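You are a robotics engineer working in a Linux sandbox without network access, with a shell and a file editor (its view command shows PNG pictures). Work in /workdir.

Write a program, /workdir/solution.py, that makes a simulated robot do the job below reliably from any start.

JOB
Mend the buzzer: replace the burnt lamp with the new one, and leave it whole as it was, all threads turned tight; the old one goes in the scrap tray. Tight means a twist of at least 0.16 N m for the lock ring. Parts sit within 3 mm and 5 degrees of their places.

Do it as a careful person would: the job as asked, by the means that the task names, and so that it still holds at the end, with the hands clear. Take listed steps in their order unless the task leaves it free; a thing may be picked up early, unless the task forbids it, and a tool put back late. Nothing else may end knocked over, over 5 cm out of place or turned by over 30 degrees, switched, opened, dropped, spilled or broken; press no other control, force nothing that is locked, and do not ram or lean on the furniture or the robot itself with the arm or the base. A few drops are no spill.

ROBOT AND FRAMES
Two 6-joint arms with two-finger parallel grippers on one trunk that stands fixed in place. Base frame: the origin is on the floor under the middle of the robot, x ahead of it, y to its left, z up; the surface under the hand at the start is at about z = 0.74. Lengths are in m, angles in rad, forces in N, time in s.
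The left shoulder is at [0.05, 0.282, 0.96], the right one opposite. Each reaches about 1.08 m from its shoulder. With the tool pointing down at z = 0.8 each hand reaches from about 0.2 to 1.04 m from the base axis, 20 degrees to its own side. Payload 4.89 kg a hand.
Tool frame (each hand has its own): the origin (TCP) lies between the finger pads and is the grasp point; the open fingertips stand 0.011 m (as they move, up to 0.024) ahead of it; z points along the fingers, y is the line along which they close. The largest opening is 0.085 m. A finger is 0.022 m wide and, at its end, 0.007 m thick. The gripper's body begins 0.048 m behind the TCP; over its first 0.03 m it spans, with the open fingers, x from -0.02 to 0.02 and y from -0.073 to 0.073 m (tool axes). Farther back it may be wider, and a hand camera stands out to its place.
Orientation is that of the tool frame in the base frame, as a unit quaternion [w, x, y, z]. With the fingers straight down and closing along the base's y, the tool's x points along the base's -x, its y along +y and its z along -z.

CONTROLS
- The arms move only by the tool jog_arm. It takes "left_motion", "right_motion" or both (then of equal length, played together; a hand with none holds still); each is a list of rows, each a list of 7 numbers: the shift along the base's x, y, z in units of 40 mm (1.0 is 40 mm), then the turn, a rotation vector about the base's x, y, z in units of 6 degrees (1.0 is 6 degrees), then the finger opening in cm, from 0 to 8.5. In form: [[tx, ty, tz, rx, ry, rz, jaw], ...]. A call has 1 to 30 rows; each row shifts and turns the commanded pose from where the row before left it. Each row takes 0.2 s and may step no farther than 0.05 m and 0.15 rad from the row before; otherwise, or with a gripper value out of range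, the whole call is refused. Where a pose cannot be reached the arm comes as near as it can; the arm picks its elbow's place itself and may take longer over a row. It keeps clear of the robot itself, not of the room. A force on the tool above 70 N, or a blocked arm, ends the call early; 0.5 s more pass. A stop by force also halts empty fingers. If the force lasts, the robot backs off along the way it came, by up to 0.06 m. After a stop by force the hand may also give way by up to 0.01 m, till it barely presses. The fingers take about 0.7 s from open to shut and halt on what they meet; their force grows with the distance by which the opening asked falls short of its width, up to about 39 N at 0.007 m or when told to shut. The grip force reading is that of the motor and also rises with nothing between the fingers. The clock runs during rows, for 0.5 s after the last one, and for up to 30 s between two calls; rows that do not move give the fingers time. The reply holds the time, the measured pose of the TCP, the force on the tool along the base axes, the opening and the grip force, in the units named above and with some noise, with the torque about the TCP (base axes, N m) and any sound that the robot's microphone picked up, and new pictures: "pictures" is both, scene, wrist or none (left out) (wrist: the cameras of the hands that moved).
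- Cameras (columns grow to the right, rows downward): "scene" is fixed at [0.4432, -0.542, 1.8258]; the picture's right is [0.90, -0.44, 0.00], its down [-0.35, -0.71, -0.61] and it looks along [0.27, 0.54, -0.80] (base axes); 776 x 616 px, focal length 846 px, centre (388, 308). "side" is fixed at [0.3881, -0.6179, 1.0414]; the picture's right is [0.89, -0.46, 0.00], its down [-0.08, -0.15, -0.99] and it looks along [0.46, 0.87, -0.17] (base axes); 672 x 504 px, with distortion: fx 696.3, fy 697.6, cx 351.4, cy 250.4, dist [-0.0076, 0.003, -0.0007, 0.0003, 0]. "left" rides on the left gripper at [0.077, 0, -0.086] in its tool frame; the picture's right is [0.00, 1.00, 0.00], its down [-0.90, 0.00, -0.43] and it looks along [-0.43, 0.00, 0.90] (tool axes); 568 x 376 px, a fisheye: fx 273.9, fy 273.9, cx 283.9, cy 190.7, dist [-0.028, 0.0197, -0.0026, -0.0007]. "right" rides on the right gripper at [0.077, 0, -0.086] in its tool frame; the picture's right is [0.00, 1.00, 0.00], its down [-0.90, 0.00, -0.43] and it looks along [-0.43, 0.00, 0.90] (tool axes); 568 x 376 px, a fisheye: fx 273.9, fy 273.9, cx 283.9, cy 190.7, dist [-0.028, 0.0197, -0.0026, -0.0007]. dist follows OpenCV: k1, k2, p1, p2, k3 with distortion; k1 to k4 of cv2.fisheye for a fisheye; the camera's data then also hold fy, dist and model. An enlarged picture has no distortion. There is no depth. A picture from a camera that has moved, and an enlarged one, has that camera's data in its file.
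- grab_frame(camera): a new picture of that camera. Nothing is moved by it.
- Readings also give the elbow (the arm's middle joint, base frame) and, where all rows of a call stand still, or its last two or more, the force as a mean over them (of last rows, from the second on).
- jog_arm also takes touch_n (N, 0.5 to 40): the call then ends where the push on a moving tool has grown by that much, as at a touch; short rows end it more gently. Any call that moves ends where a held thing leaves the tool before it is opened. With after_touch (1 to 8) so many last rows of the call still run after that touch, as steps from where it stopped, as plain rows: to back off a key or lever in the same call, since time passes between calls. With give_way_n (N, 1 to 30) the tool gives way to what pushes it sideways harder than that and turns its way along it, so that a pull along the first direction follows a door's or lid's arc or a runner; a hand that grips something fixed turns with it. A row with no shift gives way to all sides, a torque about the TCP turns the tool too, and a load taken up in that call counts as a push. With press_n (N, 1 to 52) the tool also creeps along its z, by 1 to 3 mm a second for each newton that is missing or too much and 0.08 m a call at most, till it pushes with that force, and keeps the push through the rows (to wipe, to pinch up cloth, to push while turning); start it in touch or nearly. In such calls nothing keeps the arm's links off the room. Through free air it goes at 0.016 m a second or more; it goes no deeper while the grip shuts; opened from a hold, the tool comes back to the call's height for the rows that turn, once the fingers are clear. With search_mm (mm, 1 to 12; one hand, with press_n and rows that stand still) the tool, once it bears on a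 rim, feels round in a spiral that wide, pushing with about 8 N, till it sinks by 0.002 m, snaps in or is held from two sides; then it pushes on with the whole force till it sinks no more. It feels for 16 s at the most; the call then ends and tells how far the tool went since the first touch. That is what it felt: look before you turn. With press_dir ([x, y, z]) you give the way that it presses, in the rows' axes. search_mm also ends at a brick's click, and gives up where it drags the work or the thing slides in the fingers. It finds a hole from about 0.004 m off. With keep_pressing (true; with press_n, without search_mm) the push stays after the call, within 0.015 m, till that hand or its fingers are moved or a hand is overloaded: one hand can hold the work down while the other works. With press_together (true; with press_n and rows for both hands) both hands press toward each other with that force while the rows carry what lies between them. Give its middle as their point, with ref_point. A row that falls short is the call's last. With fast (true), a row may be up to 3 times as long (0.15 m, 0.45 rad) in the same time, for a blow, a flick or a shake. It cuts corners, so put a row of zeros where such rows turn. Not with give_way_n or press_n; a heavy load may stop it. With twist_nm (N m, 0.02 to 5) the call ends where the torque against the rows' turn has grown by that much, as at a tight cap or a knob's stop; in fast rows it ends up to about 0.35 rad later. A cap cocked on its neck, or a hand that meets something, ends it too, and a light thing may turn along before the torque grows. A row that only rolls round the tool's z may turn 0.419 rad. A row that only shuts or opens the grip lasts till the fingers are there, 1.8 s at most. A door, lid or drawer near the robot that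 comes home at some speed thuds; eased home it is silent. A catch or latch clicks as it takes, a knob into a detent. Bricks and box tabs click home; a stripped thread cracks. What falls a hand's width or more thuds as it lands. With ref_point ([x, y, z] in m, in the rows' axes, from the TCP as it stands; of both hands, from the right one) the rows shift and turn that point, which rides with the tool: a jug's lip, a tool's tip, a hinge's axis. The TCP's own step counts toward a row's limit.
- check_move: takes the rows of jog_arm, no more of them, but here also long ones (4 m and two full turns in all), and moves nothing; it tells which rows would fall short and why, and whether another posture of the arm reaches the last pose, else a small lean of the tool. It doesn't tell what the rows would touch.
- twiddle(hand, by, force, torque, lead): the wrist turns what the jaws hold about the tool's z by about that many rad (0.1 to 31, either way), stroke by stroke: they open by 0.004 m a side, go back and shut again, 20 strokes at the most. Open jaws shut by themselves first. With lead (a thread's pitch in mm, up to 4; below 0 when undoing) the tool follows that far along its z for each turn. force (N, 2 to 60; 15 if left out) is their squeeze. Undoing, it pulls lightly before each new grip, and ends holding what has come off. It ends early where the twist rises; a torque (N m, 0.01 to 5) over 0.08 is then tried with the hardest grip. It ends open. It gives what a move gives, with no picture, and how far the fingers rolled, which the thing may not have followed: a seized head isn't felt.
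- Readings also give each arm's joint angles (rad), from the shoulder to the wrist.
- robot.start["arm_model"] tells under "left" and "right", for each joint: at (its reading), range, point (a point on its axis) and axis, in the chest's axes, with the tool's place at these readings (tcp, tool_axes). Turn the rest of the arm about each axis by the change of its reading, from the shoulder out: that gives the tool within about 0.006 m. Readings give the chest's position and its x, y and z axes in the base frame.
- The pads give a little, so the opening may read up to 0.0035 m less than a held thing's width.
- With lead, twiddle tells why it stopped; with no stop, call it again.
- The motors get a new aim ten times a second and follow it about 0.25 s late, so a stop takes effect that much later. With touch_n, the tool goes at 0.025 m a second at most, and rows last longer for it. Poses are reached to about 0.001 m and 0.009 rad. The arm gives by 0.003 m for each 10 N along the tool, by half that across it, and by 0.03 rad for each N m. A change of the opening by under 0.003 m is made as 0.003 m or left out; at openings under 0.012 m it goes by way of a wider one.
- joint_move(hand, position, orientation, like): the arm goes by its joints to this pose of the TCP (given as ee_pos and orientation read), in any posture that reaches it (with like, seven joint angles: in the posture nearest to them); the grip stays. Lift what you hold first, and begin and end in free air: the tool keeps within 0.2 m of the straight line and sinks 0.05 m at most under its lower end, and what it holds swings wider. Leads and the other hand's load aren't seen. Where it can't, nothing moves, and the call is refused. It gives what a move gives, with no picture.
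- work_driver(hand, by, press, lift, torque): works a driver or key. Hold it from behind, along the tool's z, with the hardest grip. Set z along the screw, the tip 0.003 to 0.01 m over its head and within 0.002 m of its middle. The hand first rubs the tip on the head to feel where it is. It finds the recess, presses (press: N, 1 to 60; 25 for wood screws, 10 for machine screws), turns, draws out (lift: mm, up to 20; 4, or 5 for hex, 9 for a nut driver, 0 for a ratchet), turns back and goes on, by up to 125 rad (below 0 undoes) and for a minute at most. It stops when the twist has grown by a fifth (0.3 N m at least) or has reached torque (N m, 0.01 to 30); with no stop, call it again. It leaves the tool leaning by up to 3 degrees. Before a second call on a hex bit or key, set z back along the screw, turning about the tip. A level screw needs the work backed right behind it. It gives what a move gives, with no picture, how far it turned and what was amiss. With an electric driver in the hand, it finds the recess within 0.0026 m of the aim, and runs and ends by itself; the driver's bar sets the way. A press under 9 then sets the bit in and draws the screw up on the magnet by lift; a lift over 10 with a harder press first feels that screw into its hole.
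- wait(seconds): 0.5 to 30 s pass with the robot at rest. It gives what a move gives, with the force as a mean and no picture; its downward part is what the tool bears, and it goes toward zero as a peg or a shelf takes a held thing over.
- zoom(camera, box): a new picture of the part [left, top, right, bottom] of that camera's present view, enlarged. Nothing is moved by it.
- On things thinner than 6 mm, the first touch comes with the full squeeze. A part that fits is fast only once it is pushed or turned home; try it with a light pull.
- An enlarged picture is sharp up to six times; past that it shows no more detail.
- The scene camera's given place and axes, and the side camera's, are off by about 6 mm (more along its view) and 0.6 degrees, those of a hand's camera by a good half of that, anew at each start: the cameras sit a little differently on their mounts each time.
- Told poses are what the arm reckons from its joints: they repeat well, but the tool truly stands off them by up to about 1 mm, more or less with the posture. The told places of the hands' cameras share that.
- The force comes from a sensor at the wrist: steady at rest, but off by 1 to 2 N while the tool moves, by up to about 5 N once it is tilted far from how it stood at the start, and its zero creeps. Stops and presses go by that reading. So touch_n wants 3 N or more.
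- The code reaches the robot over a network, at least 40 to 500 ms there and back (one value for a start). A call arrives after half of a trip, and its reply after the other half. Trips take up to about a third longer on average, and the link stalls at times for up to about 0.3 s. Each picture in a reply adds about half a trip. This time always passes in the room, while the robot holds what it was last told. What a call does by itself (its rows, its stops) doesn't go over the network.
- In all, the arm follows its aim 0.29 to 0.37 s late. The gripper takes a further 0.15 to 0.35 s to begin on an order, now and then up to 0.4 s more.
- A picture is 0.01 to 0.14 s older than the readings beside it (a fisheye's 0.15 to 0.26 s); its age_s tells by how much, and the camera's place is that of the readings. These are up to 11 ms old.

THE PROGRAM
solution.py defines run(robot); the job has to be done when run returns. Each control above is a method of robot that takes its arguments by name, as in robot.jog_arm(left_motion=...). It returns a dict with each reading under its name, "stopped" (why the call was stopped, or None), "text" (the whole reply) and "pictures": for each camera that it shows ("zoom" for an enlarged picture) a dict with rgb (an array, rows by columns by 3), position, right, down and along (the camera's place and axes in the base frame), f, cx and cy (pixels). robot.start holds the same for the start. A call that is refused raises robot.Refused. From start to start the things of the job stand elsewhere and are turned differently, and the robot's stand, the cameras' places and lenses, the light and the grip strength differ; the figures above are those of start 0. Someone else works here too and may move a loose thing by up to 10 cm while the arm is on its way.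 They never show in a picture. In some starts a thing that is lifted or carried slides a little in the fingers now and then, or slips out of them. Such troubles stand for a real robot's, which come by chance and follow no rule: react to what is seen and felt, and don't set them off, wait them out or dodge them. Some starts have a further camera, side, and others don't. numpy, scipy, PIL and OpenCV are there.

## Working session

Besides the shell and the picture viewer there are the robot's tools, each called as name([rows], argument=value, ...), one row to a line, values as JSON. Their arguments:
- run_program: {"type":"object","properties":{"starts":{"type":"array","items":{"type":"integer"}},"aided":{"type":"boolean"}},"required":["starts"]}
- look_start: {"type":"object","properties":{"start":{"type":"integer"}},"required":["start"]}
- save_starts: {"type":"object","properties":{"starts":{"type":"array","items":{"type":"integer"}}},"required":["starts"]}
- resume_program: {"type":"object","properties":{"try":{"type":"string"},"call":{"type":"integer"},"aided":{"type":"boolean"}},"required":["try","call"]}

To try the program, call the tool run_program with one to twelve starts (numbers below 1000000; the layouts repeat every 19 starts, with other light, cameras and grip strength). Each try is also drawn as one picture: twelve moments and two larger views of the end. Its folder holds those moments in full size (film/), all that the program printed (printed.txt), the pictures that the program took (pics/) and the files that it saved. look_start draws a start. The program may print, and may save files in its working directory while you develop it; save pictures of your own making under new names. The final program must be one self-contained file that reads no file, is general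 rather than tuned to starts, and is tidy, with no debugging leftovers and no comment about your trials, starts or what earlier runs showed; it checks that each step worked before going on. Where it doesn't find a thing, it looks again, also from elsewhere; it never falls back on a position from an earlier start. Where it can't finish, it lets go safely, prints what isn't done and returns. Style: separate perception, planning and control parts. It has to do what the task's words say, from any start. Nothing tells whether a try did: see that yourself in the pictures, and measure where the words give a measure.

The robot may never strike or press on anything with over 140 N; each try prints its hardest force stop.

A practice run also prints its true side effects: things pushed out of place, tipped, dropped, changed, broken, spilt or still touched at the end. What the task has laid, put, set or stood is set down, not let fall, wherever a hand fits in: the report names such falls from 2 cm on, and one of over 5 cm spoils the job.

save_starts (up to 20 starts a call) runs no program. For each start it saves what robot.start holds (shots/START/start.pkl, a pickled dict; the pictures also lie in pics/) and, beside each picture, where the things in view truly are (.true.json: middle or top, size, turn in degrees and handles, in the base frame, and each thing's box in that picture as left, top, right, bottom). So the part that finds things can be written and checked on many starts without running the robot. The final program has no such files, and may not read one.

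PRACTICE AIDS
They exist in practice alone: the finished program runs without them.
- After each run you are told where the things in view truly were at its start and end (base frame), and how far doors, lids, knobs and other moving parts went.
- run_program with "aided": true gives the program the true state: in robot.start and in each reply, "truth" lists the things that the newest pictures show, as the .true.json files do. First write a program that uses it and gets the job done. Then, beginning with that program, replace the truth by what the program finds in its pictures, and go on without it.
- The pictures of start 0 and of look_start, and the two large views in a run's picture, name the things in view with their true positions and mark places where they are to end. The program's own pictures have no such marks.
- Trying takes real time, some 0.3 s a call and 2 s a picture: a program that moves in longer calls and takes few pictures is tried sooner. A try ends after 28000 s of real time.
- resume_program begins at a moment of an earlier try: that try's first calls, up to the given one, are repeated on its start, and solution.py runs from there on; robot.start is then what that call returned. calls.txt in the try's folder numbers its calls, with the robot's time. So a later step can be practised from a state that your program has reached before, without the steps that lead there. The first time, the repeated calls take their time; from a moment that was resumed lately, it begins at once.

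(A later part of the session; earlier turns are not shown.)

```bash
cd /workdir && cat src/e_job.py
```

```text
# =============================================================================
# The job
# =============================================================================

SURE = 0.3              # the agreement from which a part counts as seen
TOUCH = 4.0


class Workplace:
    """Both arms, what is known of the table, and getting about over it."""

    def __init__(self, robot):
        link = Link(robot)
        self.left, self.right = self.arms = Arm(link, "left"), Arm(link, "right")
        self.scene = Scene()

    def other(self, arm):
        return self.left if arm is self.right else self.right

    def nearest_first(self, place):
        return sorted(self.arms, key=lambda arm: length(place - shoulder(arm.side)))

    def try_travel(self, arm, goal, then=()):
        """Go to the goal if there is a way, and the poses that follow are in reach too."""
        boxes = self.scene.obstacles() + self.other(arm).boxes()
        poses = route(arm.pose, goal, arm.side, arm.opening, arm.load, boxes, self.scene.table)
        if poses is None or not arm.can_reach(poses + list(then)):
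            return False
        arm.move(*poses)
        return True

    def travel(self, arm, goal):
        if not self.try_travel(arm, goal):
            raise Setback(f"the {arm.name} hand has no way to where it is needed")

    def go_home(self, arm):
        goal = home(arm.side, self.scene.table)
        if length(arm.pose.p - goal.p) > 0.02:
            self.travel(arm, goal)

    def make_room(self, arm):
        self.go_home(self.other(arm))


class Eyes:
    """Moves the hands' cameras about and keeps the scene up to date."""

    CALIBRATION_VIEWS = ((0, 0, 0.26), (-75, 0, 0.21), (75, 0, 0.21), (130, 0, 0.24), (75, -30, 0.22), (-10, -25, 0.24))

    def __init__(self, place):
        self.place, self.scene = place, place.scene
        self.calibrated = False
        self.surveys = 0

    def screens(self, arm, but=None):
        """What may hide something from this arm's camera."""
        boxes = arm.boxes(camera=False) + self.place.other(arm).boxes() + self.scene.obstacles(but)
        return boxes + [holder.load.part.box(holder.load.lie.moved(holder.pose))
                        for holder in self.place.arms if holder.load and holder.load.part is not but]

    def close_up(self, arm, target, radius, subject=None):
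        return arm.close_up(target, radius, self.screens(arm, subject))

    def look_round(self, target, radius, subject=None, count=2, arms=None):
        """Close-ups of a place from different sides; gives (arm, views)."""
        for arm in arms or self.place.nearest_first(target):
            self.place.make_room(arm)
            arm.set_jaw(FULL_OPENING)
            views = []
            for pose in viewpoints(arm.lens.mount, arm.side, target, self.scene.obstacles(subject), self.scene.table):
                eye = pose.world(arm.lens.mount.p)
                fresh = all(angle_between(eye - target, view.pose.p - target) > 25 * DEG for view in views)
                if fresh and len(views) < count and self.place.try_travel(arm, pose):
                    views.append(self.close_up(arm, target, radius, subject))
            if views:
                return arm, views
        return None, []

    # ---- the whole table ----

    def take_stock(self):
        """Find the things on the table, and every part whose place is not known."""
        if not self.calibrated:
            self.survey()
            self.calibrate()
        chart = self.survey()
        if self.scene.tray is None:
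            raise Setback("the scrap tray is not to be seen")
        self.find_base()
        strays = chart.find_strays(self.scene.obstacles())
        for part in PARTS:
            if part not in self.scene.fitted and part not in self.scene.lies:
                self.search(part, strays)

    def survey(self):
        """Look down on the table from four places, which differ from one survey to the next."""
        ahead, aside = ((0, 0), (0.02, 0.03), (-0.04, 0.08), (0.03, -0.04))[self.surveys % 4]
        self.surveys += 1
        views = []
        for x in (0.58, 0.80):
            for arm in sorted(self.place.arms, key=lambda arm: arm.side * arm.pose.p[1]):
                arm.set_jaw(FULL_OPENING)
                station = np.array([x + ahead, arm.side * (0.2 + aside), self.scene.table + 0.31])
                self.place.travel(arm, Pose(station, DOWN))
            views += [arm.picture(arm.boxes(camera=False) + self.place.other(arm).boxes()) for arm in self.place.arms]
        chart = Chart(views, self.scene.table)
        self.scene.base = lay_out(chart, self.scene)
        if self.scene.base is None:
            raise Setback("the buzzer is not to be seen")
        return chart

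    def calibrate(self):
        """Work out how each camera really sits, and the table's height, from the base's screws."""
        heights = []
        for arm in self.place.arms:
            self.place.make_room(arm)
            sightings, rough = [], self.scene.base
            for yaw, pitch, distance in self.CALIBRATION_VIEWS:
                pose = viewpoint(arm.lens.mount, rough.p, -arm.side * yaw * DEG, pitch * DEG, distance)
                if self.place.try_travel(arm, pose):
                    view = self.close_up(arm, rough.p, 0.1)
                    sightings.append((view, find_screws(view, rough, 0.03)))
            if sum(len(screws) > 2 for _, screws in sightings) < 4:
                raise Setback("the base's screws are not to be seen")
            base, correction, misfit = fit_base(sightings, rough, arm.lens.correction, calibrate=True)
            if misfit > 4:
                raise Setback("the pictures of the base do not agree")
            arm.lens.correction, self.scene.base = correction, base
            heights.append(base.p[2])
        self.scene.table = np.mean(heights) - BASE_SIZE[2]
        self.calibrated = True

    # ---- the base and the tray ----

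    def place_base(self, arm, views, doubt):
        sightings = [(view, find_screws(view, self.scene.base, doubt)) for view in views]
        if any(screws for _, screws in sightings):
            base, _, misfit = fit_base(sightings, self.scene.base, arm.lens.correction, calibrate=False)
            if misfit < 6:
                self.scene.base = base
                return
        raise Setback("the buzzer is not where it was")

    def find_base(self, arms=None):
        self.place_base(*self.look_round(self.scene.base.p, 0.1, count=1, arms=arms), doubt=0.03)

    def check_base(self, arm):
        """Take the base's place anew from where the hand stands."""
        self.place_base(arm, [self.close_up(arm, self.scene.base.p, 0.1)], doubt=0.015)

    def check_tray(self, arm):
        if tray_share(arm.picture(self.screens(arm)), self.scene.tray) < 0.8:
            raise Setback("the scrap tray is not where it was")

    # ---- the parts ----

    def search(self, part, strays):
        """Look at the likely places for a missing part, the nearest first."""
        scene = self.scene
        last = scene.lost.get(part, scene.base.p)
        corners = scene.base.world([(x, y, 0) for x in (0.03, -0.03) for y in (0.04, -0.04)])
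        usual = 1.4 * part.radius * max(part.height, 1.4 * part.radius)
        places = ([(stray, 0.03, 0.2 * abs(np.log(area / usual))) for stray, area in strays]
                  + [(corner, 0.045, 0.4) for corner in corners] + [(scene.tray.p, 0.065, 0.4)])
        if part in scene.lost and length((last - scene.base.p)[:2]) < 0.04:
            seat = scene.seated(part, proud=True)
            _, views = self.look_round(seat.middle, 0.05, part)
            if views and self.sits_on_neck(part, views, seat):
                return scene.note_fitted(part)
        for spot, reach, _ in sorted(places, key=lambda place: length((place[0] - last)[:2]) + place[2]):
            if any(other.box(lie).distance(spot) < 0.005 and reach < 0.04 for other, lie in scene.lies.items()):
                continue
            _, views = self.look_round(spot + UP * 0.01, reach + part.radius + 0.01, part)
            if views:
                score, lie = match_resting(part, views, spot, reach, scene)
                if score > SURE:
                    return scene.note(part, lie)
        raise Setback(f"the {part.name} is not to be found")

    @staticmethod
    def sits_on_neck(part, views, seat):
        score, lie = match_near(part, views, seat, 0.004)
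        return score > SURE and length(lie.middle - seat.middle) < 0.003 and lie.tilt < 5 * DEG

    def check_fitted(self, arm, part, proud=False):
        seat = self.scene.seated(part, proud)
        if not self.sits_on_neck(part, [self.close_up(arm, seat.middle, 0.045, part)], seat):
            self.scene.note_lost(part, seat.middle)
            raise Setback(f"the {part.name} is not on its seat")

    def check_loose(self, arm, part):
        """Take a loose part's place anew from where the hand stands."""
        believed = self.scene.lies[part]
        view = self.close_up(arm, believed.middle, part.radius + 0.028, part)
        score, lie = match_near(part, [view], believed, 0.01)
        if score < SURE:
            self.scene.note_lost(part, believed.middle)
            raise Setback(f"the {part.name} is not where it was")
        self.scene.note(part, lie)
        return lie

    def check_held(self, arm):
        """See whether the part has slid in the fingers, and allow for it."""
        part, believed = arm.load.part, arm.load.lie.moved(arm.pose)
        view = self.close_up(arm, believed.middle, part.radius + 0.02, part)
        score, lie = match_held(part, [view], believed, arm.pose)
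        if score < SURE:
            raise Setback(f"the {part.name} is not to be seen in the fingers")
        if length(lie.middle - believed.middle) > 0.0015 or angle_between(lie.axis, believed.axis) > 4 * DEG:
            arm.load = held(part, lie, arm.pose, arm.load.width)


class Hands:
    """Taking, laying down and holding fast."""

    def __init__(self, place, eyes):
        self.place, self.eyes, self.scene = place, eyes, place.scene

    def take(self, part, arms, for_fitting):
        """Pick a loose part up; gives the arm and its grip."""
        lie = self.scene.lies[part]
        options = [(grip.cost + 0.3 * rank, arm, grip) for rank, arm in enumerate(arms)
                   for grip in grips(part, lie, arm.side, self.scene, for_fitting)[:12]]
        for _, arm, grip in sorted(options, key=lambda option: option[0]):
            self.place.make_room(arm)
            arm.set_jaw(grip.opening)
            if self.place.try_travel(arm, grip.pose.shifted(UP * HOVER), then=[grip.pose]):
                break
        else:
            raise Setback(f"no hand can get at the {part.name}")
        seen = self.eyes.check_loose(arm, part)
        grip = follow(grip, lie, seen)
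        arm.move(grip.pose.shifted(UP * HOVER), within=0.001)
        touched = arm.feel(grip.pose.shifted(-UP * 0.004 * grip.floored), TOUCH)
        high = arm.pose.p[2] - grip.pose.p[2]
        if touched and high < 0.003:
            arm.withdraw(UP * 0.001)
        if high > 0.003 or not arm.grip(grip.width):
            self.scene.note_lost(part, seen.middle)
            raise Setback(f"the fingers missed the {part.name}")
        self.pick_up(arm, held(part, seen, arm.pose, grip.width), 0.015)
        return arm, grip

    def pick_up(self, arm, load, rise):
        self.scene.forget(load.part)
        arm.load = load
        arm.withdraw(UP * rise)

    def take_for_fitting(self, part, arms):
        """Take a part, laying it down and gripping anew until it is held the right way up."""
        for _ in range(4):
            arm, grip = self.take(part, arms, for_fitting=True)
            if grip.stage == 0:
                return arm
            self.lay_down(arm, table_placings(arm.load, arm.side, self.scene, arm.pose.p, grip.stage))
        raise Setback(f"the {part.name} could not be turned the right way up")

    def park(self, arm):
        self.lay_down(arm, table_placings(arm.load, arm.side, self.scene, arm.pose.p))

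    def lay_down(self, arm, poses, last_look=None):
        """Set the held part down at the first of the poses that turns out to be free."""
        for pose in islice(poses, 12):
            if not self.place.try_travel(arm, pose.shifted(UP * CARRY_HEIGHT), then=[pose]):
                continue
            if last_look:
                last_look(arm)
            if arm.feel(pose.shifted(-UP * 0.012), TOUCH) and arm.pose.p[2] < pose.p[2] + 0.009:
                break
            arm.withdraw(UP * 0.01)
        else:
            raise Setback(f"there is no place to lay the {arm.load.part.name}")
        part, lie = arm.load.part, settled(arm.load, arm.pose, self.scene)
        arm.release(arm.load.released)
        self.scene.note(part, lie)
        arm.withdraw(UP * HOVER)
        self.eyes.check_loose(arm, part)

    def brace(self, arm, at_neck, force):
        """Hold the base down."""
        pose, opening = brace_pose(self.scene.base, arm.side, at_neck)
        arm.set_jaw(opening)
        self.place.travel(arm, pose.shifted(UP * 0.015 - pose.R[:, 2] * 0.07))
        hindered = arm.feel(pose.shifted(UP * 0.008), 6)
        if hindered or not arm.feel(pose.shifted(-UP * 0.005), 5) or arm.pose.p[2] > pose.p[2] + 0.004:
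            raise Setback("the bracing hand did not come to rest on the base")
        arm.press_down(force, keep_pressing=True)

    @staticmethod
    def back_out(arm):
        arm.withdraw(UP * 0.015 - arm.pose.R[:, 2] * 0.06)

    def let_go(self):
        """Come away from the work, and lay down whatever is held."""
        for arm in sorted(self.place.arms, key=lambda arm: arm.jaw >= arm.opening - 0.001):
            if arm.load:
                arm.withdraw(UP * 0.005)
                continue
            if arm.jaw < arm.opening - 0.001:
                arm.release(arm.opening + 0.012)
            if arm.pose.p[2] < self.scene.table + 0.12:
                self.back_out(arm)
        for arm in self.place.arms:
            if arm.load:
                self.place.make_room(arm)
                self.park(arm)


class Repair:
    """The steps of the job. What has been done is read from the scene, so each can be tried again."""

    STROKE = 135 * DEG
    RING_GRIP = 0.009       # height of the fingertips over the base's top while they turn the ring
    RING_OPENING = 0.074
    TIGHT = 0.25            # N m, safely over the 0.16 that is asked for

    def __init__(self, robot):
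        self.place = Workplace(robot)
        self.scene = self.place.scene
        self.eyes = Eyes(self.place)
        self.hands = Hands(self.place, self.eyes)
        self.lamp_is_home = self.ring_is_tight = self.checked = False

    def steps_left(self):
        fitted, old = self.scene.fitted, self.scene.lies.get(OLD_LAMP)
        opening = not self.lamp_is_home
        steps = [(opening and RING in fitted, "take the lock ring off", self.take_off_ring),
                 (opening and DOME in fitted, "take the dome off", self.take_off_dome),
                 (not (old and self.scene.in_tray(old.middle)), "put the burnt lamp in the tray", self.scrap_lamp),
                 (NEW_LAMP not in fitted, "put the new lamp in", self.insert_lamp),
                 (opening, "press the new lamp home", self.press_lamp_home),
                 (opening or DOME not in fitted, "put the dome on", self.put_on_dome),
                 (opening or RING not in fitted, "put the lock ring on", self.put_on_ring),
                 (not self.ring_is_tight, "turn the lock ring tight", self.screw_ring_down),
                 (not self.checked, "check the work and clear the hands", self.check_work)]
        return [(name, step) for needed, name, step in steps if needed]

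    def stand_over_neck(self, arm, opening, yaw=0.0):
        """Bring the open hand over the buzzer and take its place anew."""
        self.place.make_room(arm)
        arm.set_jaw(opening)
        self.place.travel(arm, upright_pose(self.scene.base, 0.075, opening, yaw))
        self.eyes.check_base(arm)
        arm.move(upright_pose(self.scene.base, 0.075, opening, yaw), within=0.001)

    # ---- the ring ----

    def stroke_ends(self, arm):
        """The yaws between which a hand turns with its camera away from the other, clockwise end first."""
        return sorted([0.0, -arm.side * self.STROKE])

    def ring_pose(self, yaw):
        return upright_pose(self.scene.base, self.RING_GRIP, RING.width, yaw)

    def reach_for_ring(self, arm):
        """Brace the base with the other hand and bring the open fingers down beside the ring."""
        self.stand_over_neck(arm, self.RING_OPENING)
        self.hands.brace(self.place.other(arm), at_neck=False, force=20)
        if arm.feel(self.ring_pose(0.0), 5):
            raise Setback("the fingers met something beside the lock ring")

    def grip_ring(self, arm, yaw, opening):
        arm.set_jaw(self.RING_OPENING)
        arm.move(self.ring_pose(yaw), within=0.001)
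        if not arm.grip(RING.width, opening):
            self.scene.note_lost(RING, self.scene.base.p)
            raise Setback("the lock ring is not on the neck")

    def take_off_ring(self):
        arm = self.place.right
        self.ring_is_tight = False
        self.reach_for_ring(arm)
        for stroke in range(16):
            self.grip_ring(arm, self.stroke_ends(arm)[0], 0.0)
            arm.screw(self.STROKE, 0.3 if stroke else 0.1)
            gripped = arm.pose
            if not arm.feel(gripped.shifted(UP * 0.007), TOUCH):
                break
        else:
            raise Setback("the lock ring does not come off")
        self.scene.forget(RING)
        arm.load = held(RING, self.scene.seated(RING, proud=True), gripped, RING.width)
        self.hands.back_out(self.place.other(arm))
        self.place.make_room(arm)
        self.hands.park(arm)

    def put_on_ring(self):
        self.set_on_neck(self.hands.take_for_fitting(RING, [self.place.right, self.place.left]))

    def screw_ring_down(self):
        arm = self.place.right
        self.reach_for_ring(arm)
        last, first = self.stroke_ends(arm)
        for _ in range(14):
            self.grip_ring(arm, first, RING.width - 0.003)
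            if arm.screw(last - first, 0.14, twist_nm=0.1) and self.takes_torque(arm):
                break
        else:
            self.refit_ring("the lock ring does not take the thread")
        arm.set_jaw(self.RING_OPENING)
        self.hands.back_out(self.place.other(arm))
        if abs(self.ring_height(arm) - RING.seat - RING.height) > 0.002:
            self.refit_ring("the lock ring is tight before it is down")
        self.ring_is_tight = True

    def takes_torque(self, arm):
        """Tighten the ring; it is tight if a second go hardly turns it."""
        for _ in range(4):
            arm.set_jaw(self.RING_OPENING)
            arm.move(self.ring_pose(-arm.side * 90 * DEG), within=0.001)
            turned = arm.tighten(self.TIGHT)
            if turned is None:
                return False
            if turned < 0.08:
                return True
        return False

    def ring_height(self, arm):
        """Feel how high the ring's top stands over the base's top."""
        opening, top = DOME.width + 0.006, RING.seat + RING.height
        arm.move(self.ring_pose(0.0), upright_pose(self.scene.base, top + 0.012, opening), within=0.001)
        arm.set_jaw(opening)
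        arm.feel(upright_pose(self.scene.base, top - 0.004, opening), TOUCH)
        height = arm.pose.p[2] - fingertip(opening) - self.scene.base.p[2]
        arm.withdraw(UP * HOVER)
        return height

    def refit_ring(self, reason):
        self.hands.let_go()
        self.take_off_ring()
        raise Setback(reason)

    # ---- the dome ----

    def take_off_dome(self):
        arm, lie = self.place.right, self.scene.seated(DOME)
        self.stand_over_neck(arm, DOME.width + 2 * DOME.gap)
        height = DOME.seat + DOME.height / 2 + DOME.holds[0] - DOME.depth
        if arm.feel(upright_pose(self.scene.base, height, DOME.width), TOUCH) or not arm.grip(DOME.width):
            self.scene.note_lost(DOME, lie.middle)
            raise Setback("the fingers missed the dome")
        self.hands.pick_up(arm, held(DOME, self.scene.seated(DOME), arm.pose, DOME.width), 0.015)
        self.hands.park(arm)

    def put_on_dome(self):
        self.set_on_neck(self.hands.take_for_fitting(DOME, [self.place.right, self.place.left]))

    # ---- the lamps ----

    def scrap_lamp(self):
        arms = self.place.nearest_first(self.scene.tray.p)
        if OLD_LAMP in self.scene.fitted:
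            arm = self.pull_lamp(arms[0])
        else:
            arm, _ = self.hands.take(OLD_LAMP, arms, for_fitting=False)
        self.hands.lay_down(arm, tray_placings(arm.load, arm.side, self.scene), last_look=self.eyes.check_tray)

    def pull_lamp(self, arm):
        """Draw the burnt lamp out of its socket while the other hand holds the base down."""
        bracer = self.place.other(arm)
        self.stand_over_neck(arm, OLD_LAMP.width + 2 * OLD_LAMP.gap)
        self.eyes.check_fitted(arm, OLD_LAMP)
        lie = self.scene.seated(OLD_LAMP)
        pose = pulling_pose(lie, brace_pose(self.scene.base, bracer.side, True)[0].R[:, 2])
        self.place.travel(arm, pose.shifted(-pose.R[:, 2] * 0.11))
        self.hands.brace(bracer, at_neck=True, force=32)
        if arm.feel(pose, 6) or not arm.grip(OLD_LAMP.width):
            raise Setback("the fingers missed the burnt lamp")
        load = held(OLD_LAMP, lie, arm.pose, OLD_LAMP.width)
        if arm.feel(arm.pose.shifted(UP * 0.026), 40) and arm.pose.p[2] < pose.p[2] + 0.014:
            raise Setback("the burnt lamp does not come out")
        self.scene.forget(OLD_LAMP)
        arm.load = load
        self.hands.back_out(bracer)
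        self.place.make_room(arm)
        return arm

    def insert_lamp(self):
        self.lamp_is_home = False
        arms = self.place.nearest_first(self.scene.lies[NEW_LAMP].middle)
        self.set_on_neck(self.hands.take_for_fitting(NEW_LAMP, arms))

    def press_lamp_home(self):
        arm, top = self.place.right, NEW_LAMP.seat + NEW_LAMP.height
        self.stand_over_neck(arm, NEW_LAMP.width + 2 * NEW_LAMP.gap)
        self.eyes.check_fitted(arm, NEW_LAMP, proud=True)
        arm.set_jaw(0.0)
        pose = upright_pose(self.scene.base, top, 0.0)
        if not arm.feel(pose.shifted(-UP * 0.003), TOUCH) or arm.pose.p[2] > pose.p[2] + 0.005:
            raise Setback("the new lamp is not in its socket")
        snapped = any("snap" in arm.press_down(force)["text"] for force in (28, 46))
        arm.withdraw(UP * 0.04)
        if not snapped:
            raise Setback("the new lamp does not snap home")
        self.lamp_is_home = True

    # ---- for all parts ----

    def set_on_neck(self, arm):
        """Lower the held part onto its place and let go of it there."""
        scene, part = self.scene, arm.load.part

        def resting_pose():
            return fitting_pose(arm.load, scene.seated(part, proud=True), arm.side)

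        rise = UP * (scene.summit() + TRAVEL_MARGIN + 0.003 - scene.base.p[2] - part.seat - part.proud)
        self.place.travel(arm, resting_pose().shifted(rise))
        if part is not NEW_LAMP:
            self.eyes.check_base(arm)
        self.eyes.check_held(arm)
        pose = resting_pose()
        arm.move(pose.shifted(rise), within=0.001)
        if not arm.feel(pose.shifted(-UP * 0.005), TOUCH) or arm.pose.p[2] > pose.p[2] + 0.003:
            raise Setback(f"the {part.name} does not go down onto its place")
        arm.release(arm.load.released)
        scene.note_fitted(part)
        self.hands.back_out(arm)
        if part is DOME:
            self.eyes.check_fitted(arm, part)

    def check_work(self):
        arm = self.place.right
        self.stand_over_neck(arm, FULL_OPENING)
        self.eyes.check_fitted(arm, DOME)
        arm, views = self.eyes.look_round(self.scene.lies[OLD_LAMP].middle, 0.04, OLD_LAMP, count=1)
        self.eyes.check_tray(arm)
        self.eyes.check_loose(arm, OLD_LAMP)
        for arm in self.place.arms:
            self.place.go_home(arm)
        self.checked = True


MOST_SETBACKS = 12


def run(robot):
    repair = Repair(robot)
    for _ in range(MOST_SETBACKS):
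        try:
            repair.hands.let_go()
            repair.eyes.take_stock()
            while steps := repair.steps_left():
                name, step = steps[0]
                print(f"Step: {name}")
                step()
            print("The buzzer is mended.")
            return
        except Setback as setback:
            print(f"Setback: {setback}")
            if isinstance(setback, Slip):
                repair.scene.note_lost(setback.part, setback.place)
    with suppress(Setback):
        repair.hands.let_go()
        for arm in repair.place.arms:
            repair.place.go_home(arm)
    print("Not done: " + "; ".join(name for name, _ in repair.steps_left()))
```

```bash
cd /workdir && cat src/c_planning.py src/d_control.py
```

```text
# =============================================================================
# Planning
# =============================================================================

TRAVEL_MARGIN = 0.012
TRAVEL_HEIGHT, CARRY_HEIGHT = 0.105, 0.032     # over the table, of an empty hand and of a load
HOVER = 0.05            # from this height over a grip the part gets a last look
REACH = 0.93            # from a shoulder to the wrist; the robot is asked about each pose as well
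WRIST = 0.242           # from the TCP back to the wrist
LEAN = 45 * DEG         # the farthest that a hand leans near the table


class Load(NamedTuple):
    """A part in a hand, with its lie in the tool frame and its width between the fingers."""
    part: Part
    lie: Lie
    width: float

    @property
    def released(self):
        """The opening that lets go of it."""
        return min(self.width + 2 * self.part.gap, FULL_OPENING)


class Grip(NamedTuple):
    pose: Pose
    opening: float
    width: float
    floored: bool       # the fingertips go right down to what the part lies on
    stage: int          # how many more grips it takes until the part can be fitted
    cost: float


def shoulder(side):
    return np.array([0.06, 0.42 * side, 0.96])


def home(side, table):
    return Pose(np.array([0.55, 0.36 * side, table + 0.28]), DOWN)


def easy_yaw(side):
    """The yaw at which the last joint is about in the middle of its range."""
    return -0.25 * side


def lean_and_yaw(R, near):
    """Split an orientation into a lean from the upright and a yaw near the given one."""
    lean = unit(np.cross(-UP, R[:, 2])) * angle_between(-UP, R[:, 2])
    yaw = heading_of((rotation(-lean) @ R @ DOWN)[:, 0])
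    return lean, near + wrap(yaw - near)


def trace(poses, side, stride, swing, first_yaw=None):
    """Small steps through the poses that keep the last joint off its stops."""
    steps = []
    lean, yaw = lean_and_yaw(poses[0].R, easy_yaw(side) if first_yaw is None else first_yaw)
    for start, goal in zip(poses, poses[1:]):
        goal_lean, goal_yaw = lean_and_yaw(goal.R, easy_yaw(side))
        turn = length(goal_lean - lean) + abs(goal_yaw - yaw)
        count = max(1, int(np.ceil(max(length(goal.p - start.p) / stride, turn / swing))))
        for share in np.arange(1, count + 1) / count:
            axes = rotation(lean + share * (goal_lean - lean)) @ tool_axes(yaw + share * (goal_yaw - yaw))
            steps.append(Pose(start.p + share * (goal.p - start.p), axes))
        lean, yaw = goal_lean, goal_yaw
    return steps


def strain(pose, side):
    """How awkward a pose is for an arm; infinite where it is out of the question."""
    stretch = length(pose.world([0, 0, -WRIST]) - shoulder(side))
    twist = abs(lean_and_yaw(pose.R, easy_yaw(side))[1] - easy_yaw(side))
    if stretch > REACH or twist > 2.7:
        return np.inf
    return 0.1 * twist ** 2 + 0.5 * stretch + 20 * max(0, stretch - REACH + 0.06)


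def hand_points(pose, opening, load=None):
    points = hand_skin(round(opening, 3))
    return pose.world(points if load is None else np.vstack([points, load.part.skin(load.lie)]))


def clearance(points, boxes):
    low, high = points.min(axis=0), points.max(axis=0)
    near = [box for box in boxes if box.distance((low + high) / 2) < length(high - low) / 2 + 0.03]
    return min([float(box.distance(points).min()) for box in near] + [0.03])


def route(start, goal, side, opening, load, boxes, table):
    """Poses that lead from start to goal clear of the boxes, or None. A load is carried low."""
    floor = table + (CARRY_HEIGHT if load else TRAVEL_HEIGHT) - TRAVEL_MARGIN
    for height in np.arange(min(start.p[2], goal.p[2]), table + 0.45, 0.005):
        over = [pose.shifted(UP * max(0, height - pose.p[2])) for pose in (start, goal)]
        clouds = (hand_points(pose, opening, load) for pose in over[::-1] + trace(over, side, 0.015, 0.15))
        if all(min(clearance(points, boxes), points[:, 2].min() - floor) > TRAVEL_MARGIN for points in clouds):
            return over + [goal]
    return None


def viewpoint(mount, target, yaw, pitch, distance):
    """The hand's pose from which its camera sees the target clear of the fingers."""
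    axes = tool_axes(yaw, pitch)
    sight = mount.R @ [0, -np.sin(8 * DEG), np.cos(8 * DEG)]
    return Pose(target - axes @ (mount.p + sight * distance), axes)


def viewpoints(mount, side, target, boxes, table, distance=0.22):
    """Poses from which an arm could look at the target, best first."""
    options = []
    for yaw, pitch in product(np.arange(-120, 121, 30) * DEG, (0, -20 * DEG)):
        pose = viewpoint(mount, target, yaw, pitch, distance)
        cost = strain(pose, side) + abs(pitch)
        points = hand_points(pose, FULL_OPENING)
        if np.isfinite(cost) and min(clearance(points, boxes), points[:, 2].min() - table) > 0.02:
            eye = pose.world(mount.p)
            hidden = any(box.blocks(eye, target) and box.distance(target) > 0 for box in boxes)
            options.append((cost + 3 * hidden, pose))
    return [pose for _, pose in sorted(options, key=lambda option: option[0])]


def grips_to_go(part, lie, axes):
    """How many regrips must follow this grip until the part can be fitted."""
    axis = axes.T @ lie.axis
    slant = angle_between(axis, -UP)
    if part is NEW_LAMP:
        if abs(slant - LEAN) < 8 * DEG and axis[0] < 0:
            return 0
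        return 1 if abs(slant - 90 * DEG) < LEAN + 5 * DEG else 2
    return int(np.searchsorted(np.array([10, 54, 140]) * DEG, slant))


def grip_shapes(part, lie):
    """(axes, point on the part, width, cost) of the ways in which the fingers can take it."""
    upright = abs(lie.axis[2]) > np.cos(8 * DEG)
    ahead = heading_of(lie.axis)
    for yaw in np.arange(-150, 181, 30) * DEG if upright else (ahead, ahead + np.pi):
        pitches = list(np.arange(-3, 4) * LEAN / 3)
        if not upright and lie.tilt < LEAN:
            pitches.append(np.arctan2(lie.axis @ level(yaw), lie.axis[2]))
        for pitch, (rank, hold) in product(pitches, enumerate(part.holds)):
            if abs(pitch) < 20 * DEG or abs(hold) < 0.01:   # leaning pads would squeeze it out by its end
                yield tool_axes(yaw, pitch), lie.middle + lie.axis * hold, part.width, abs(pitch) + 0.3 * rank
    if part.width < 0.02 and abs(lie.axis[2]) < 0.2:
        for yaw, aside in product((ahead + np.pi / 2, ahead - np.pi / 2), (0, 0.004, -0.004, 0.007, -0.007)):
            yield tool_axes(yaw), lie.middle + level(yaw) * aside, part.height, 2.5 + 100 * abs(aside)


def grips(part, lie, side, scene, for_fitting):
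    """Grips on a part that keep the hand clear of other things, best first."""
    boxes = scene.obstacles(but=part)
    floor = min(scene.floor_under(lie.middle), part.skin(lie)[:, 2].min() + 0.002)
    found = []
    for axes, point, width, cost in grip_shapes(part, lie):
        pose = Pose(point - axes[:, 2] * (fingertip(width) - part.depth), axes)
        lift = floor + 0.0012 - hand_points(pose, width)[:, 2].min()
        pose = pose.shifted(UP * max(lift, 0))
        cost += strain(pose, side)
        if lift > 0.008 or not np.isfinite(cost):
            continue
        stage = grips_to_go(part, lie, axes)
        if stage == 0 and part is NEW_LAMP and (point - lie.middle) @ lie.axis < part.holds[0] - 1e-4:
            stage = 1
        for gap in (part.gap, 0.003):
            opening = min(width + 2 * gap, FULL_OPENING)
            points = np.vstack([hand_points(pose.shifted(UP * up), opening) for up in (0, 0.015, 0.03, HOVER)])
            room = clearance(points[points[:, 2] > floor + 0.004], boxes)
            if room > 0.0005:
                tight = 300 * max(0, 0.006 - room) + 60 * (part.gap - gap)
                found.append(Grip(pose, opening, width, lift > -0.001, stage, cost + tight + 3 * stage * for_fitting))
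    return sorted(found, key=lambda grip: grip.cost)


def pitches_for(load, tilt):
    """Pitches of the hand that give the held part's axis this tilt."""
    x, _, z = DOWN @ load.lie.axis
    if np.hypot(x, z) < 0.5:
        return [0.0]
    return sorted({round(wrap(sign * tilt - np.arctan2(x, z)), 4) for sign in (1, -1)}, key=abs)


def resting_pitches(load):
    """Pitches at which the held part is best let go on a level place."""
    for tilt in load.part.rests:
        pitches = [pitch for pitch in pitches_for(load, tilt) if abs(pitch) < LEAN + 9 * DEG]
        if pitches:
            return pitches
    return [np.clip(pitches_for(load, load.part.rests[0])[0], -LEAN, LEAN)]


def placings(load, spot, pitches, side, boxes):
    """Poses that rest the held part on the spot with the hand clear, as (cost, pose), best first."""
    found = []
    for (rank, pitch), yaw in product(enumerate(pitches), np.arange(-150, 181, 30) * DEG):
        axes = tool_axes(yaw, pitch)
        pose = Pose(spot - axes @ load.lie.middle, axes)
        pose = pose.shifted(UP * (spot[2] - hand_points(pose, load.width, load)[:, 2].min()))
        cost = strain(pose, side) + 0.5 * rank
        if np.isfinite(cost):
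            points = hand_points(pose, load.released, load)
            room = clearance(points[points[:, 2] > spot[2] + 0.012], boxes)
            if room > 0.005:
                found.append((cost + 200 * max(0, 0.01 - room), pose))
    return sorted(found, key=lambda option: option[0])


def free_spots(scene, near):
    """Bare places on the table in both arms' reach, the nearest first."""
    points, room = scene.bare
    room = np.min([room] + [box.distance(points) for box in scene.obstacles()], axis=0)
    stretch = np.max([np.linalg.norm((points - shoulder(side))[:, :2], axis=1) for side in (1, -1)], axis=0)
    cost = np.linalg.norm(points - near, axis=1) + 4 * np.maximum(0, 0.09 - room) + 3 * np.maximum(0, stretch - 0.84)
    spots = []
    for index in np.argsort(cost):
        if room[index] > 0.055 and all(length(points[index] - spot) > 0.04 for spot in spots):
            spots.append(np.array([*points[index, :2], scene.table]))
            if len(spots) == 12:
                break
    return spots


def table_placings(load, side, scene, near, stage=None):
    """Poses that lay the held part on the table; with a stage, so that a better grip can follow."""
    for spot in free_spots(scene, near):
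        options = placings(load, spot, resting_pitches(load), side, scene.obstacles())
        if stage is not None:
            ahead = [(cost, pose, grips(load.part, load.lie.moved(pose), side, scene, True)) for cost, pose in options]
            options = sorted([(cost + next_grips[0].cost, pose) for cost, pose, next_grips in ahead
                              if next_grips and next_grips[0].stage < stage], key=lambda option: option[0])
        yield from (pose for _, pose in options[:2])


def tray_placings(load, side, scene):
    """Poses that lay the held part in the tray, as flat as the tray's walls allow."""
    pitches = resting_pitches(load)[0] * np.array([1, 0.75, 0.5, 0.25, 0])
    spots = scene.tray.world([(x, y, TRAY_WALL) for x, y in ((0, 0), (0, 0.02), (0, -0.02), (-0.015, 0))])
    options = [(cost + 20 * length(spot - spots[0]), pose)
               for spot in spots for cost, pose in placings(load, spot, pitches, side, scene.obstacles())]
    return [pose for _, pose in sorted(options, key=lambda option: option[0])]


def fitting_pose(load, lie, side):
    """The pose that brings the held part to an upright lie, leaning toward the arm's own side."""
    pitch = pitches_for(load, 0)[0]
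    yaw = side * np.sign(pitch) * 90 * DEG if abs(pitch) > 20 * DEG else 0.0
    axes = tool_axes(yaw, pitch)
    return Pose(lie.middle - axes @ load.lie.middle, axes)


def brace_pose(base, side, at_neck):
    """Fingertips on the base's top, astride the neck or at the edge; gives (pose, opening)."""
    sides = [(sign * base.R[:, k], BASE_SIZE[k] / 2) for k in (0, 1) for sign in (1, -1)]
    outward, half = max(sides, key=lambda option: side * option[0][1])
    opening, out = (0.066, 0.003) if at_neck else (0.080, half - 0.011)
    axes = tool_axes(heading_of(-outward), -LEAN)
    return Pose(base.p + outward * out - axes @ [0.011, 0, fingertip(opening)], axes), opening


def pulling_pose(lamp, facing):
    """The grip on the seated lamp for the hand opposite a brace that points along `facing`."""
    axes = tool_axes(heading_of(-facing), -30 * DEG)
    return Pose(lamp.middle + UP * 0.0057 - axes[:, 2] * 0.014, axes)


def upright_pose(base, height, opening, yaw=0.0):
    """The hand straight over the neck, its fingertips at this height over the base's top."""
    return Pose(base.p + UP * (height + fingertip(opening)), tool_axes(yaw))


def held(part, lie, tool, width):
    """The load once the fingers have drawn the part to their middle."""
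    local = lie.moved(tool.inverse())
    axis = unit(local.axis * [1, 0, 1]) if abs(local.axis[1]) < 0.7 else Y * np.sign(local.axis[1])
    return Load(part, Lie(local.middle * [1, 0, 1], axis), width)


def follow(grip, planned, seen):
    """The grip carried along from where a part was believed to lie to where it is."""
    turn = heading_of(seen.axis) - heading_of(planned.axis) if abs(planned.axis[2]) < 0.9 else 0.0
    axes = rotation(UP * turn)
    place = np.array([*seen.middle[:2], planned.middle[2]]) + axes @ (grip.pose.p - planned.middle)
    return grip._replace(pose=Pose(place, axes @ grip.pose.R))


def settled(load, tool, scene):
    """How the part will lie once it is let go."""
    lie = load.lie.moved(tool)
    tilt = min(load.part.rests, key=lambda rest: abs(rest - lie.tilt))
    axis = UP * np.cos(tilt) + level(heading_of(lie.axis)) * np.sin(tilt)
    return load.part.resting([*lie.middle[:2], scene.floor_under(lie.middle)], axis)


# =============================================================================
# Control
# =============================================================================

class Slip(Setback):
    """A part has left the fingers."""

    def __init__(self, part, place):
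        super().__init__(f"the {part.name} slipped out of the fingers")
        self.part, self.place = part, place


class Link:
    """The line to the robot, with its latest readings."""

    def __init__(self, robot):
        self.robot = robot
        self.readings = robot.start

    def call(self, control, **arguments):
        try:
            reply = getattr(self.robot, control)(**arguments)
        except self.robot.Refused as refusal:
            raise Setback(f"{control} was refused: {refusal}") from None
        if "left_ee_pos" in reply:
            self.readings = reply
        return reply


class Arm:
    """One arm with its gripper and its camera."""

    ROWS_PER_CALL = 30
    CREEP = 0.002       # shift per row where a touch is expected
    PAD_GIVE = 0.0035

    def __init__(self, link, name):
        self.link, self.name = link, name
        self.side = 1 if name == "left" else -1
        self.jaw = FULL_OPENING     # the opening last asked for
        self.load = None
        self.lens = Lens(link.robot.start["pictures"][name], self.pose)

    # ---- readings ----

    def reading(self, name):
        return np.array(self.link.readings[f"{self.name}_{name}"], float)

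    @property
    def pose(self):
        w, x, y, z = self.reading("orientation")
        return Pose(self.reading("ee_pos"), Rotation.from_quat([x, y, z, w]).as_matrix())

    @property
    def opening(self):
        return float(self.reading("gripper_width"))

    @property
    def yaw(self):
        """The hand's yaw, counted on past half a turn as the last joint does."""
        joints = self.reading("joint angles")
        return lean_and_yaw(self.pose.R, self.side * (joints[-1] - joints[0]))[1]

    def boxes(self, camera=True):
        return finger_boxes(self.pose, self.opening) + body_boxes(self.pose) + [camera_box(self.pose)] * camera

    def picture(self, screens):
        """The camera's whole view; screens are the bodies that may stand in it."""
        return self.lens.view(self.link.call("grab_frame", camera=self.name)["pictures"][self.name], screens)

    def close_up(self, target, radius, screens):
        box = self.lens.window(self.pose, target, radius)
        return self.lens.view(self.link.call("zoom", camera=self.name, box=box)["pictures"]["zoom"], screens)

    # ---- rows ----

    def row(self, shift=(0, 0, 0), turn=(0, 0, 0)):
        return [*map(float, np.divide(shift, 0.04)), *map(float, np.divide(turn, 6 * DEG)), self.jaw * 100]

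    def rows_through(self, poses, stride=0.03, swing=0.13, start=None):
        start = start or self.pose
        path = [start] + trace([start] + poses, self.side, stride, swing, self.yaw)
        return [self.row(b.p - a.p, rotation_vector(b.R @ a.R.T)) for a, b in zip(path, path[1:])]

    def play(self, rows, **options):
        """Run the rows; tells why they were stopped, or None."""
        for first in range(0, len(rows), self.ROWS_PER_CALL):
            motion = {f"{self.name}_motion": rows[first:first + self.ROWS_PER_CALL]}
            stopped = self.link.call("jog_arm", **motion, **options)["stopped"]
            if stopped and self.load:
                self.link.call("wait", seconds=1.0)
            self.check_load()
            if stopped:
                return stopped
        return None

    def check_load(self):
        if self.load and self.opening < self.load.width / 3:
            part, self.load = self.load.part, None
            raise Slip(part, self.pose.p)

    def can_reach(self, poses):
        rows = self.rows_through(poses, stride=0.3, swing=0.6)[:self.ROWS_PER_CALL]
        reply = self.link.call("check_move", **{f"{self.name}_motion": rows})
        return f"{self.name} hand would fall short" not in reply

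    # ---- moves ----

    def move(self, *poses, within=0.003):
        """Go through the poses and come to rest at the last."""
        stopped = self.play(self.rows_through(list(poses)) + [self.row()] * 2)
        if stopped:
            raise Setback(f"the {self.name} hand was stopped: {stopped}")
        for _ in range(2):
            if length(self.pose.p - poses[-1].p) < within:
                return
            self.play(self.rows_through([poses[-1]], stride=0.01) + [self.row()] * 2)
        if length(self.pose.p - poses[-1].p) > 0.003:
            raise Setback(f"the {self.name} hand fell short of its aim")

    def feel(self, goal, force):
        """Go slowly toward the goal, creeping at the end; tells whether something was touched."""
        way = goal.p - self.pose.p
        near = goal.shifted(-unit(way) * min(length(way), 0.012))
        rows = (self.rows_through([near], stride=0.005, swing=0.02)
                + self.rows_through([goal], stride=self.CREEP, swing=0.02, start=near))
        return bool(self.play(rows + [self.row()], touch_n=force))

    def withdraw(self, shift):
        """Move off in a straight line; letting up on something may end the first try early."""
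        goal = self.pose.shifted(shift)
        for _ in range(3):
            if not self.play(self.rows_through([goal], stride=0.01) + [self.row()] * 2):
                return
        raise Setback(f"the {self.name} hand could not move off")

    def press_down(self, force, **options):
        """Push down on what the hand touches; gives the reply."""
        motion = {f"{self.name}_motion": [self.row()] * 8}
        return self.link.call("jog_arm", **motion, press_n=force, press_dir=[0, 0, -1], **options)

    def screw(self, angle, swing, **options):
        """Turn the hand about the upright and follow the thread; tells why it stopped, or None."""
        count = int(np.ceil(abs(angle) / swing))
        step = self.row(UP * THREAD_PITCH * angle / (2 * np.pi * count), UP * angle / count)
        return self.play([step] * count, **options)

    def tighten(self, torque):
        """Turn a thread on; tells how far it went until it took the torque, or None if it never did."""
        reply = self.link.call("twiddle", hand=self.name, by=0.6, force=25, torque=torque, lead=THREAD_PITCH * 1000)
        self.jaw = self.opening
        return abs(reply["fingers rolled"]) if "torque asked" in (reply["stopped"] or "") else None

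    # ---- fingers ----

    def set_jaw(self, opening):
        if opening != self.jaw:
            self.jaw = opening
            self.play([self.row()] * 2)

    def grip(self, width, opening=0.0):
        """Close the fingers toward the opening; tells whether they met something this wide."""
        self.set_jaw(opening)
        return abs(self.opening - width) < self.PAD_GIVE and self.opening > opening + 0.0005

    def release(self, opening):
        self.load = None
        self.set_jaw(min(opening, FULL_OPENING))
```

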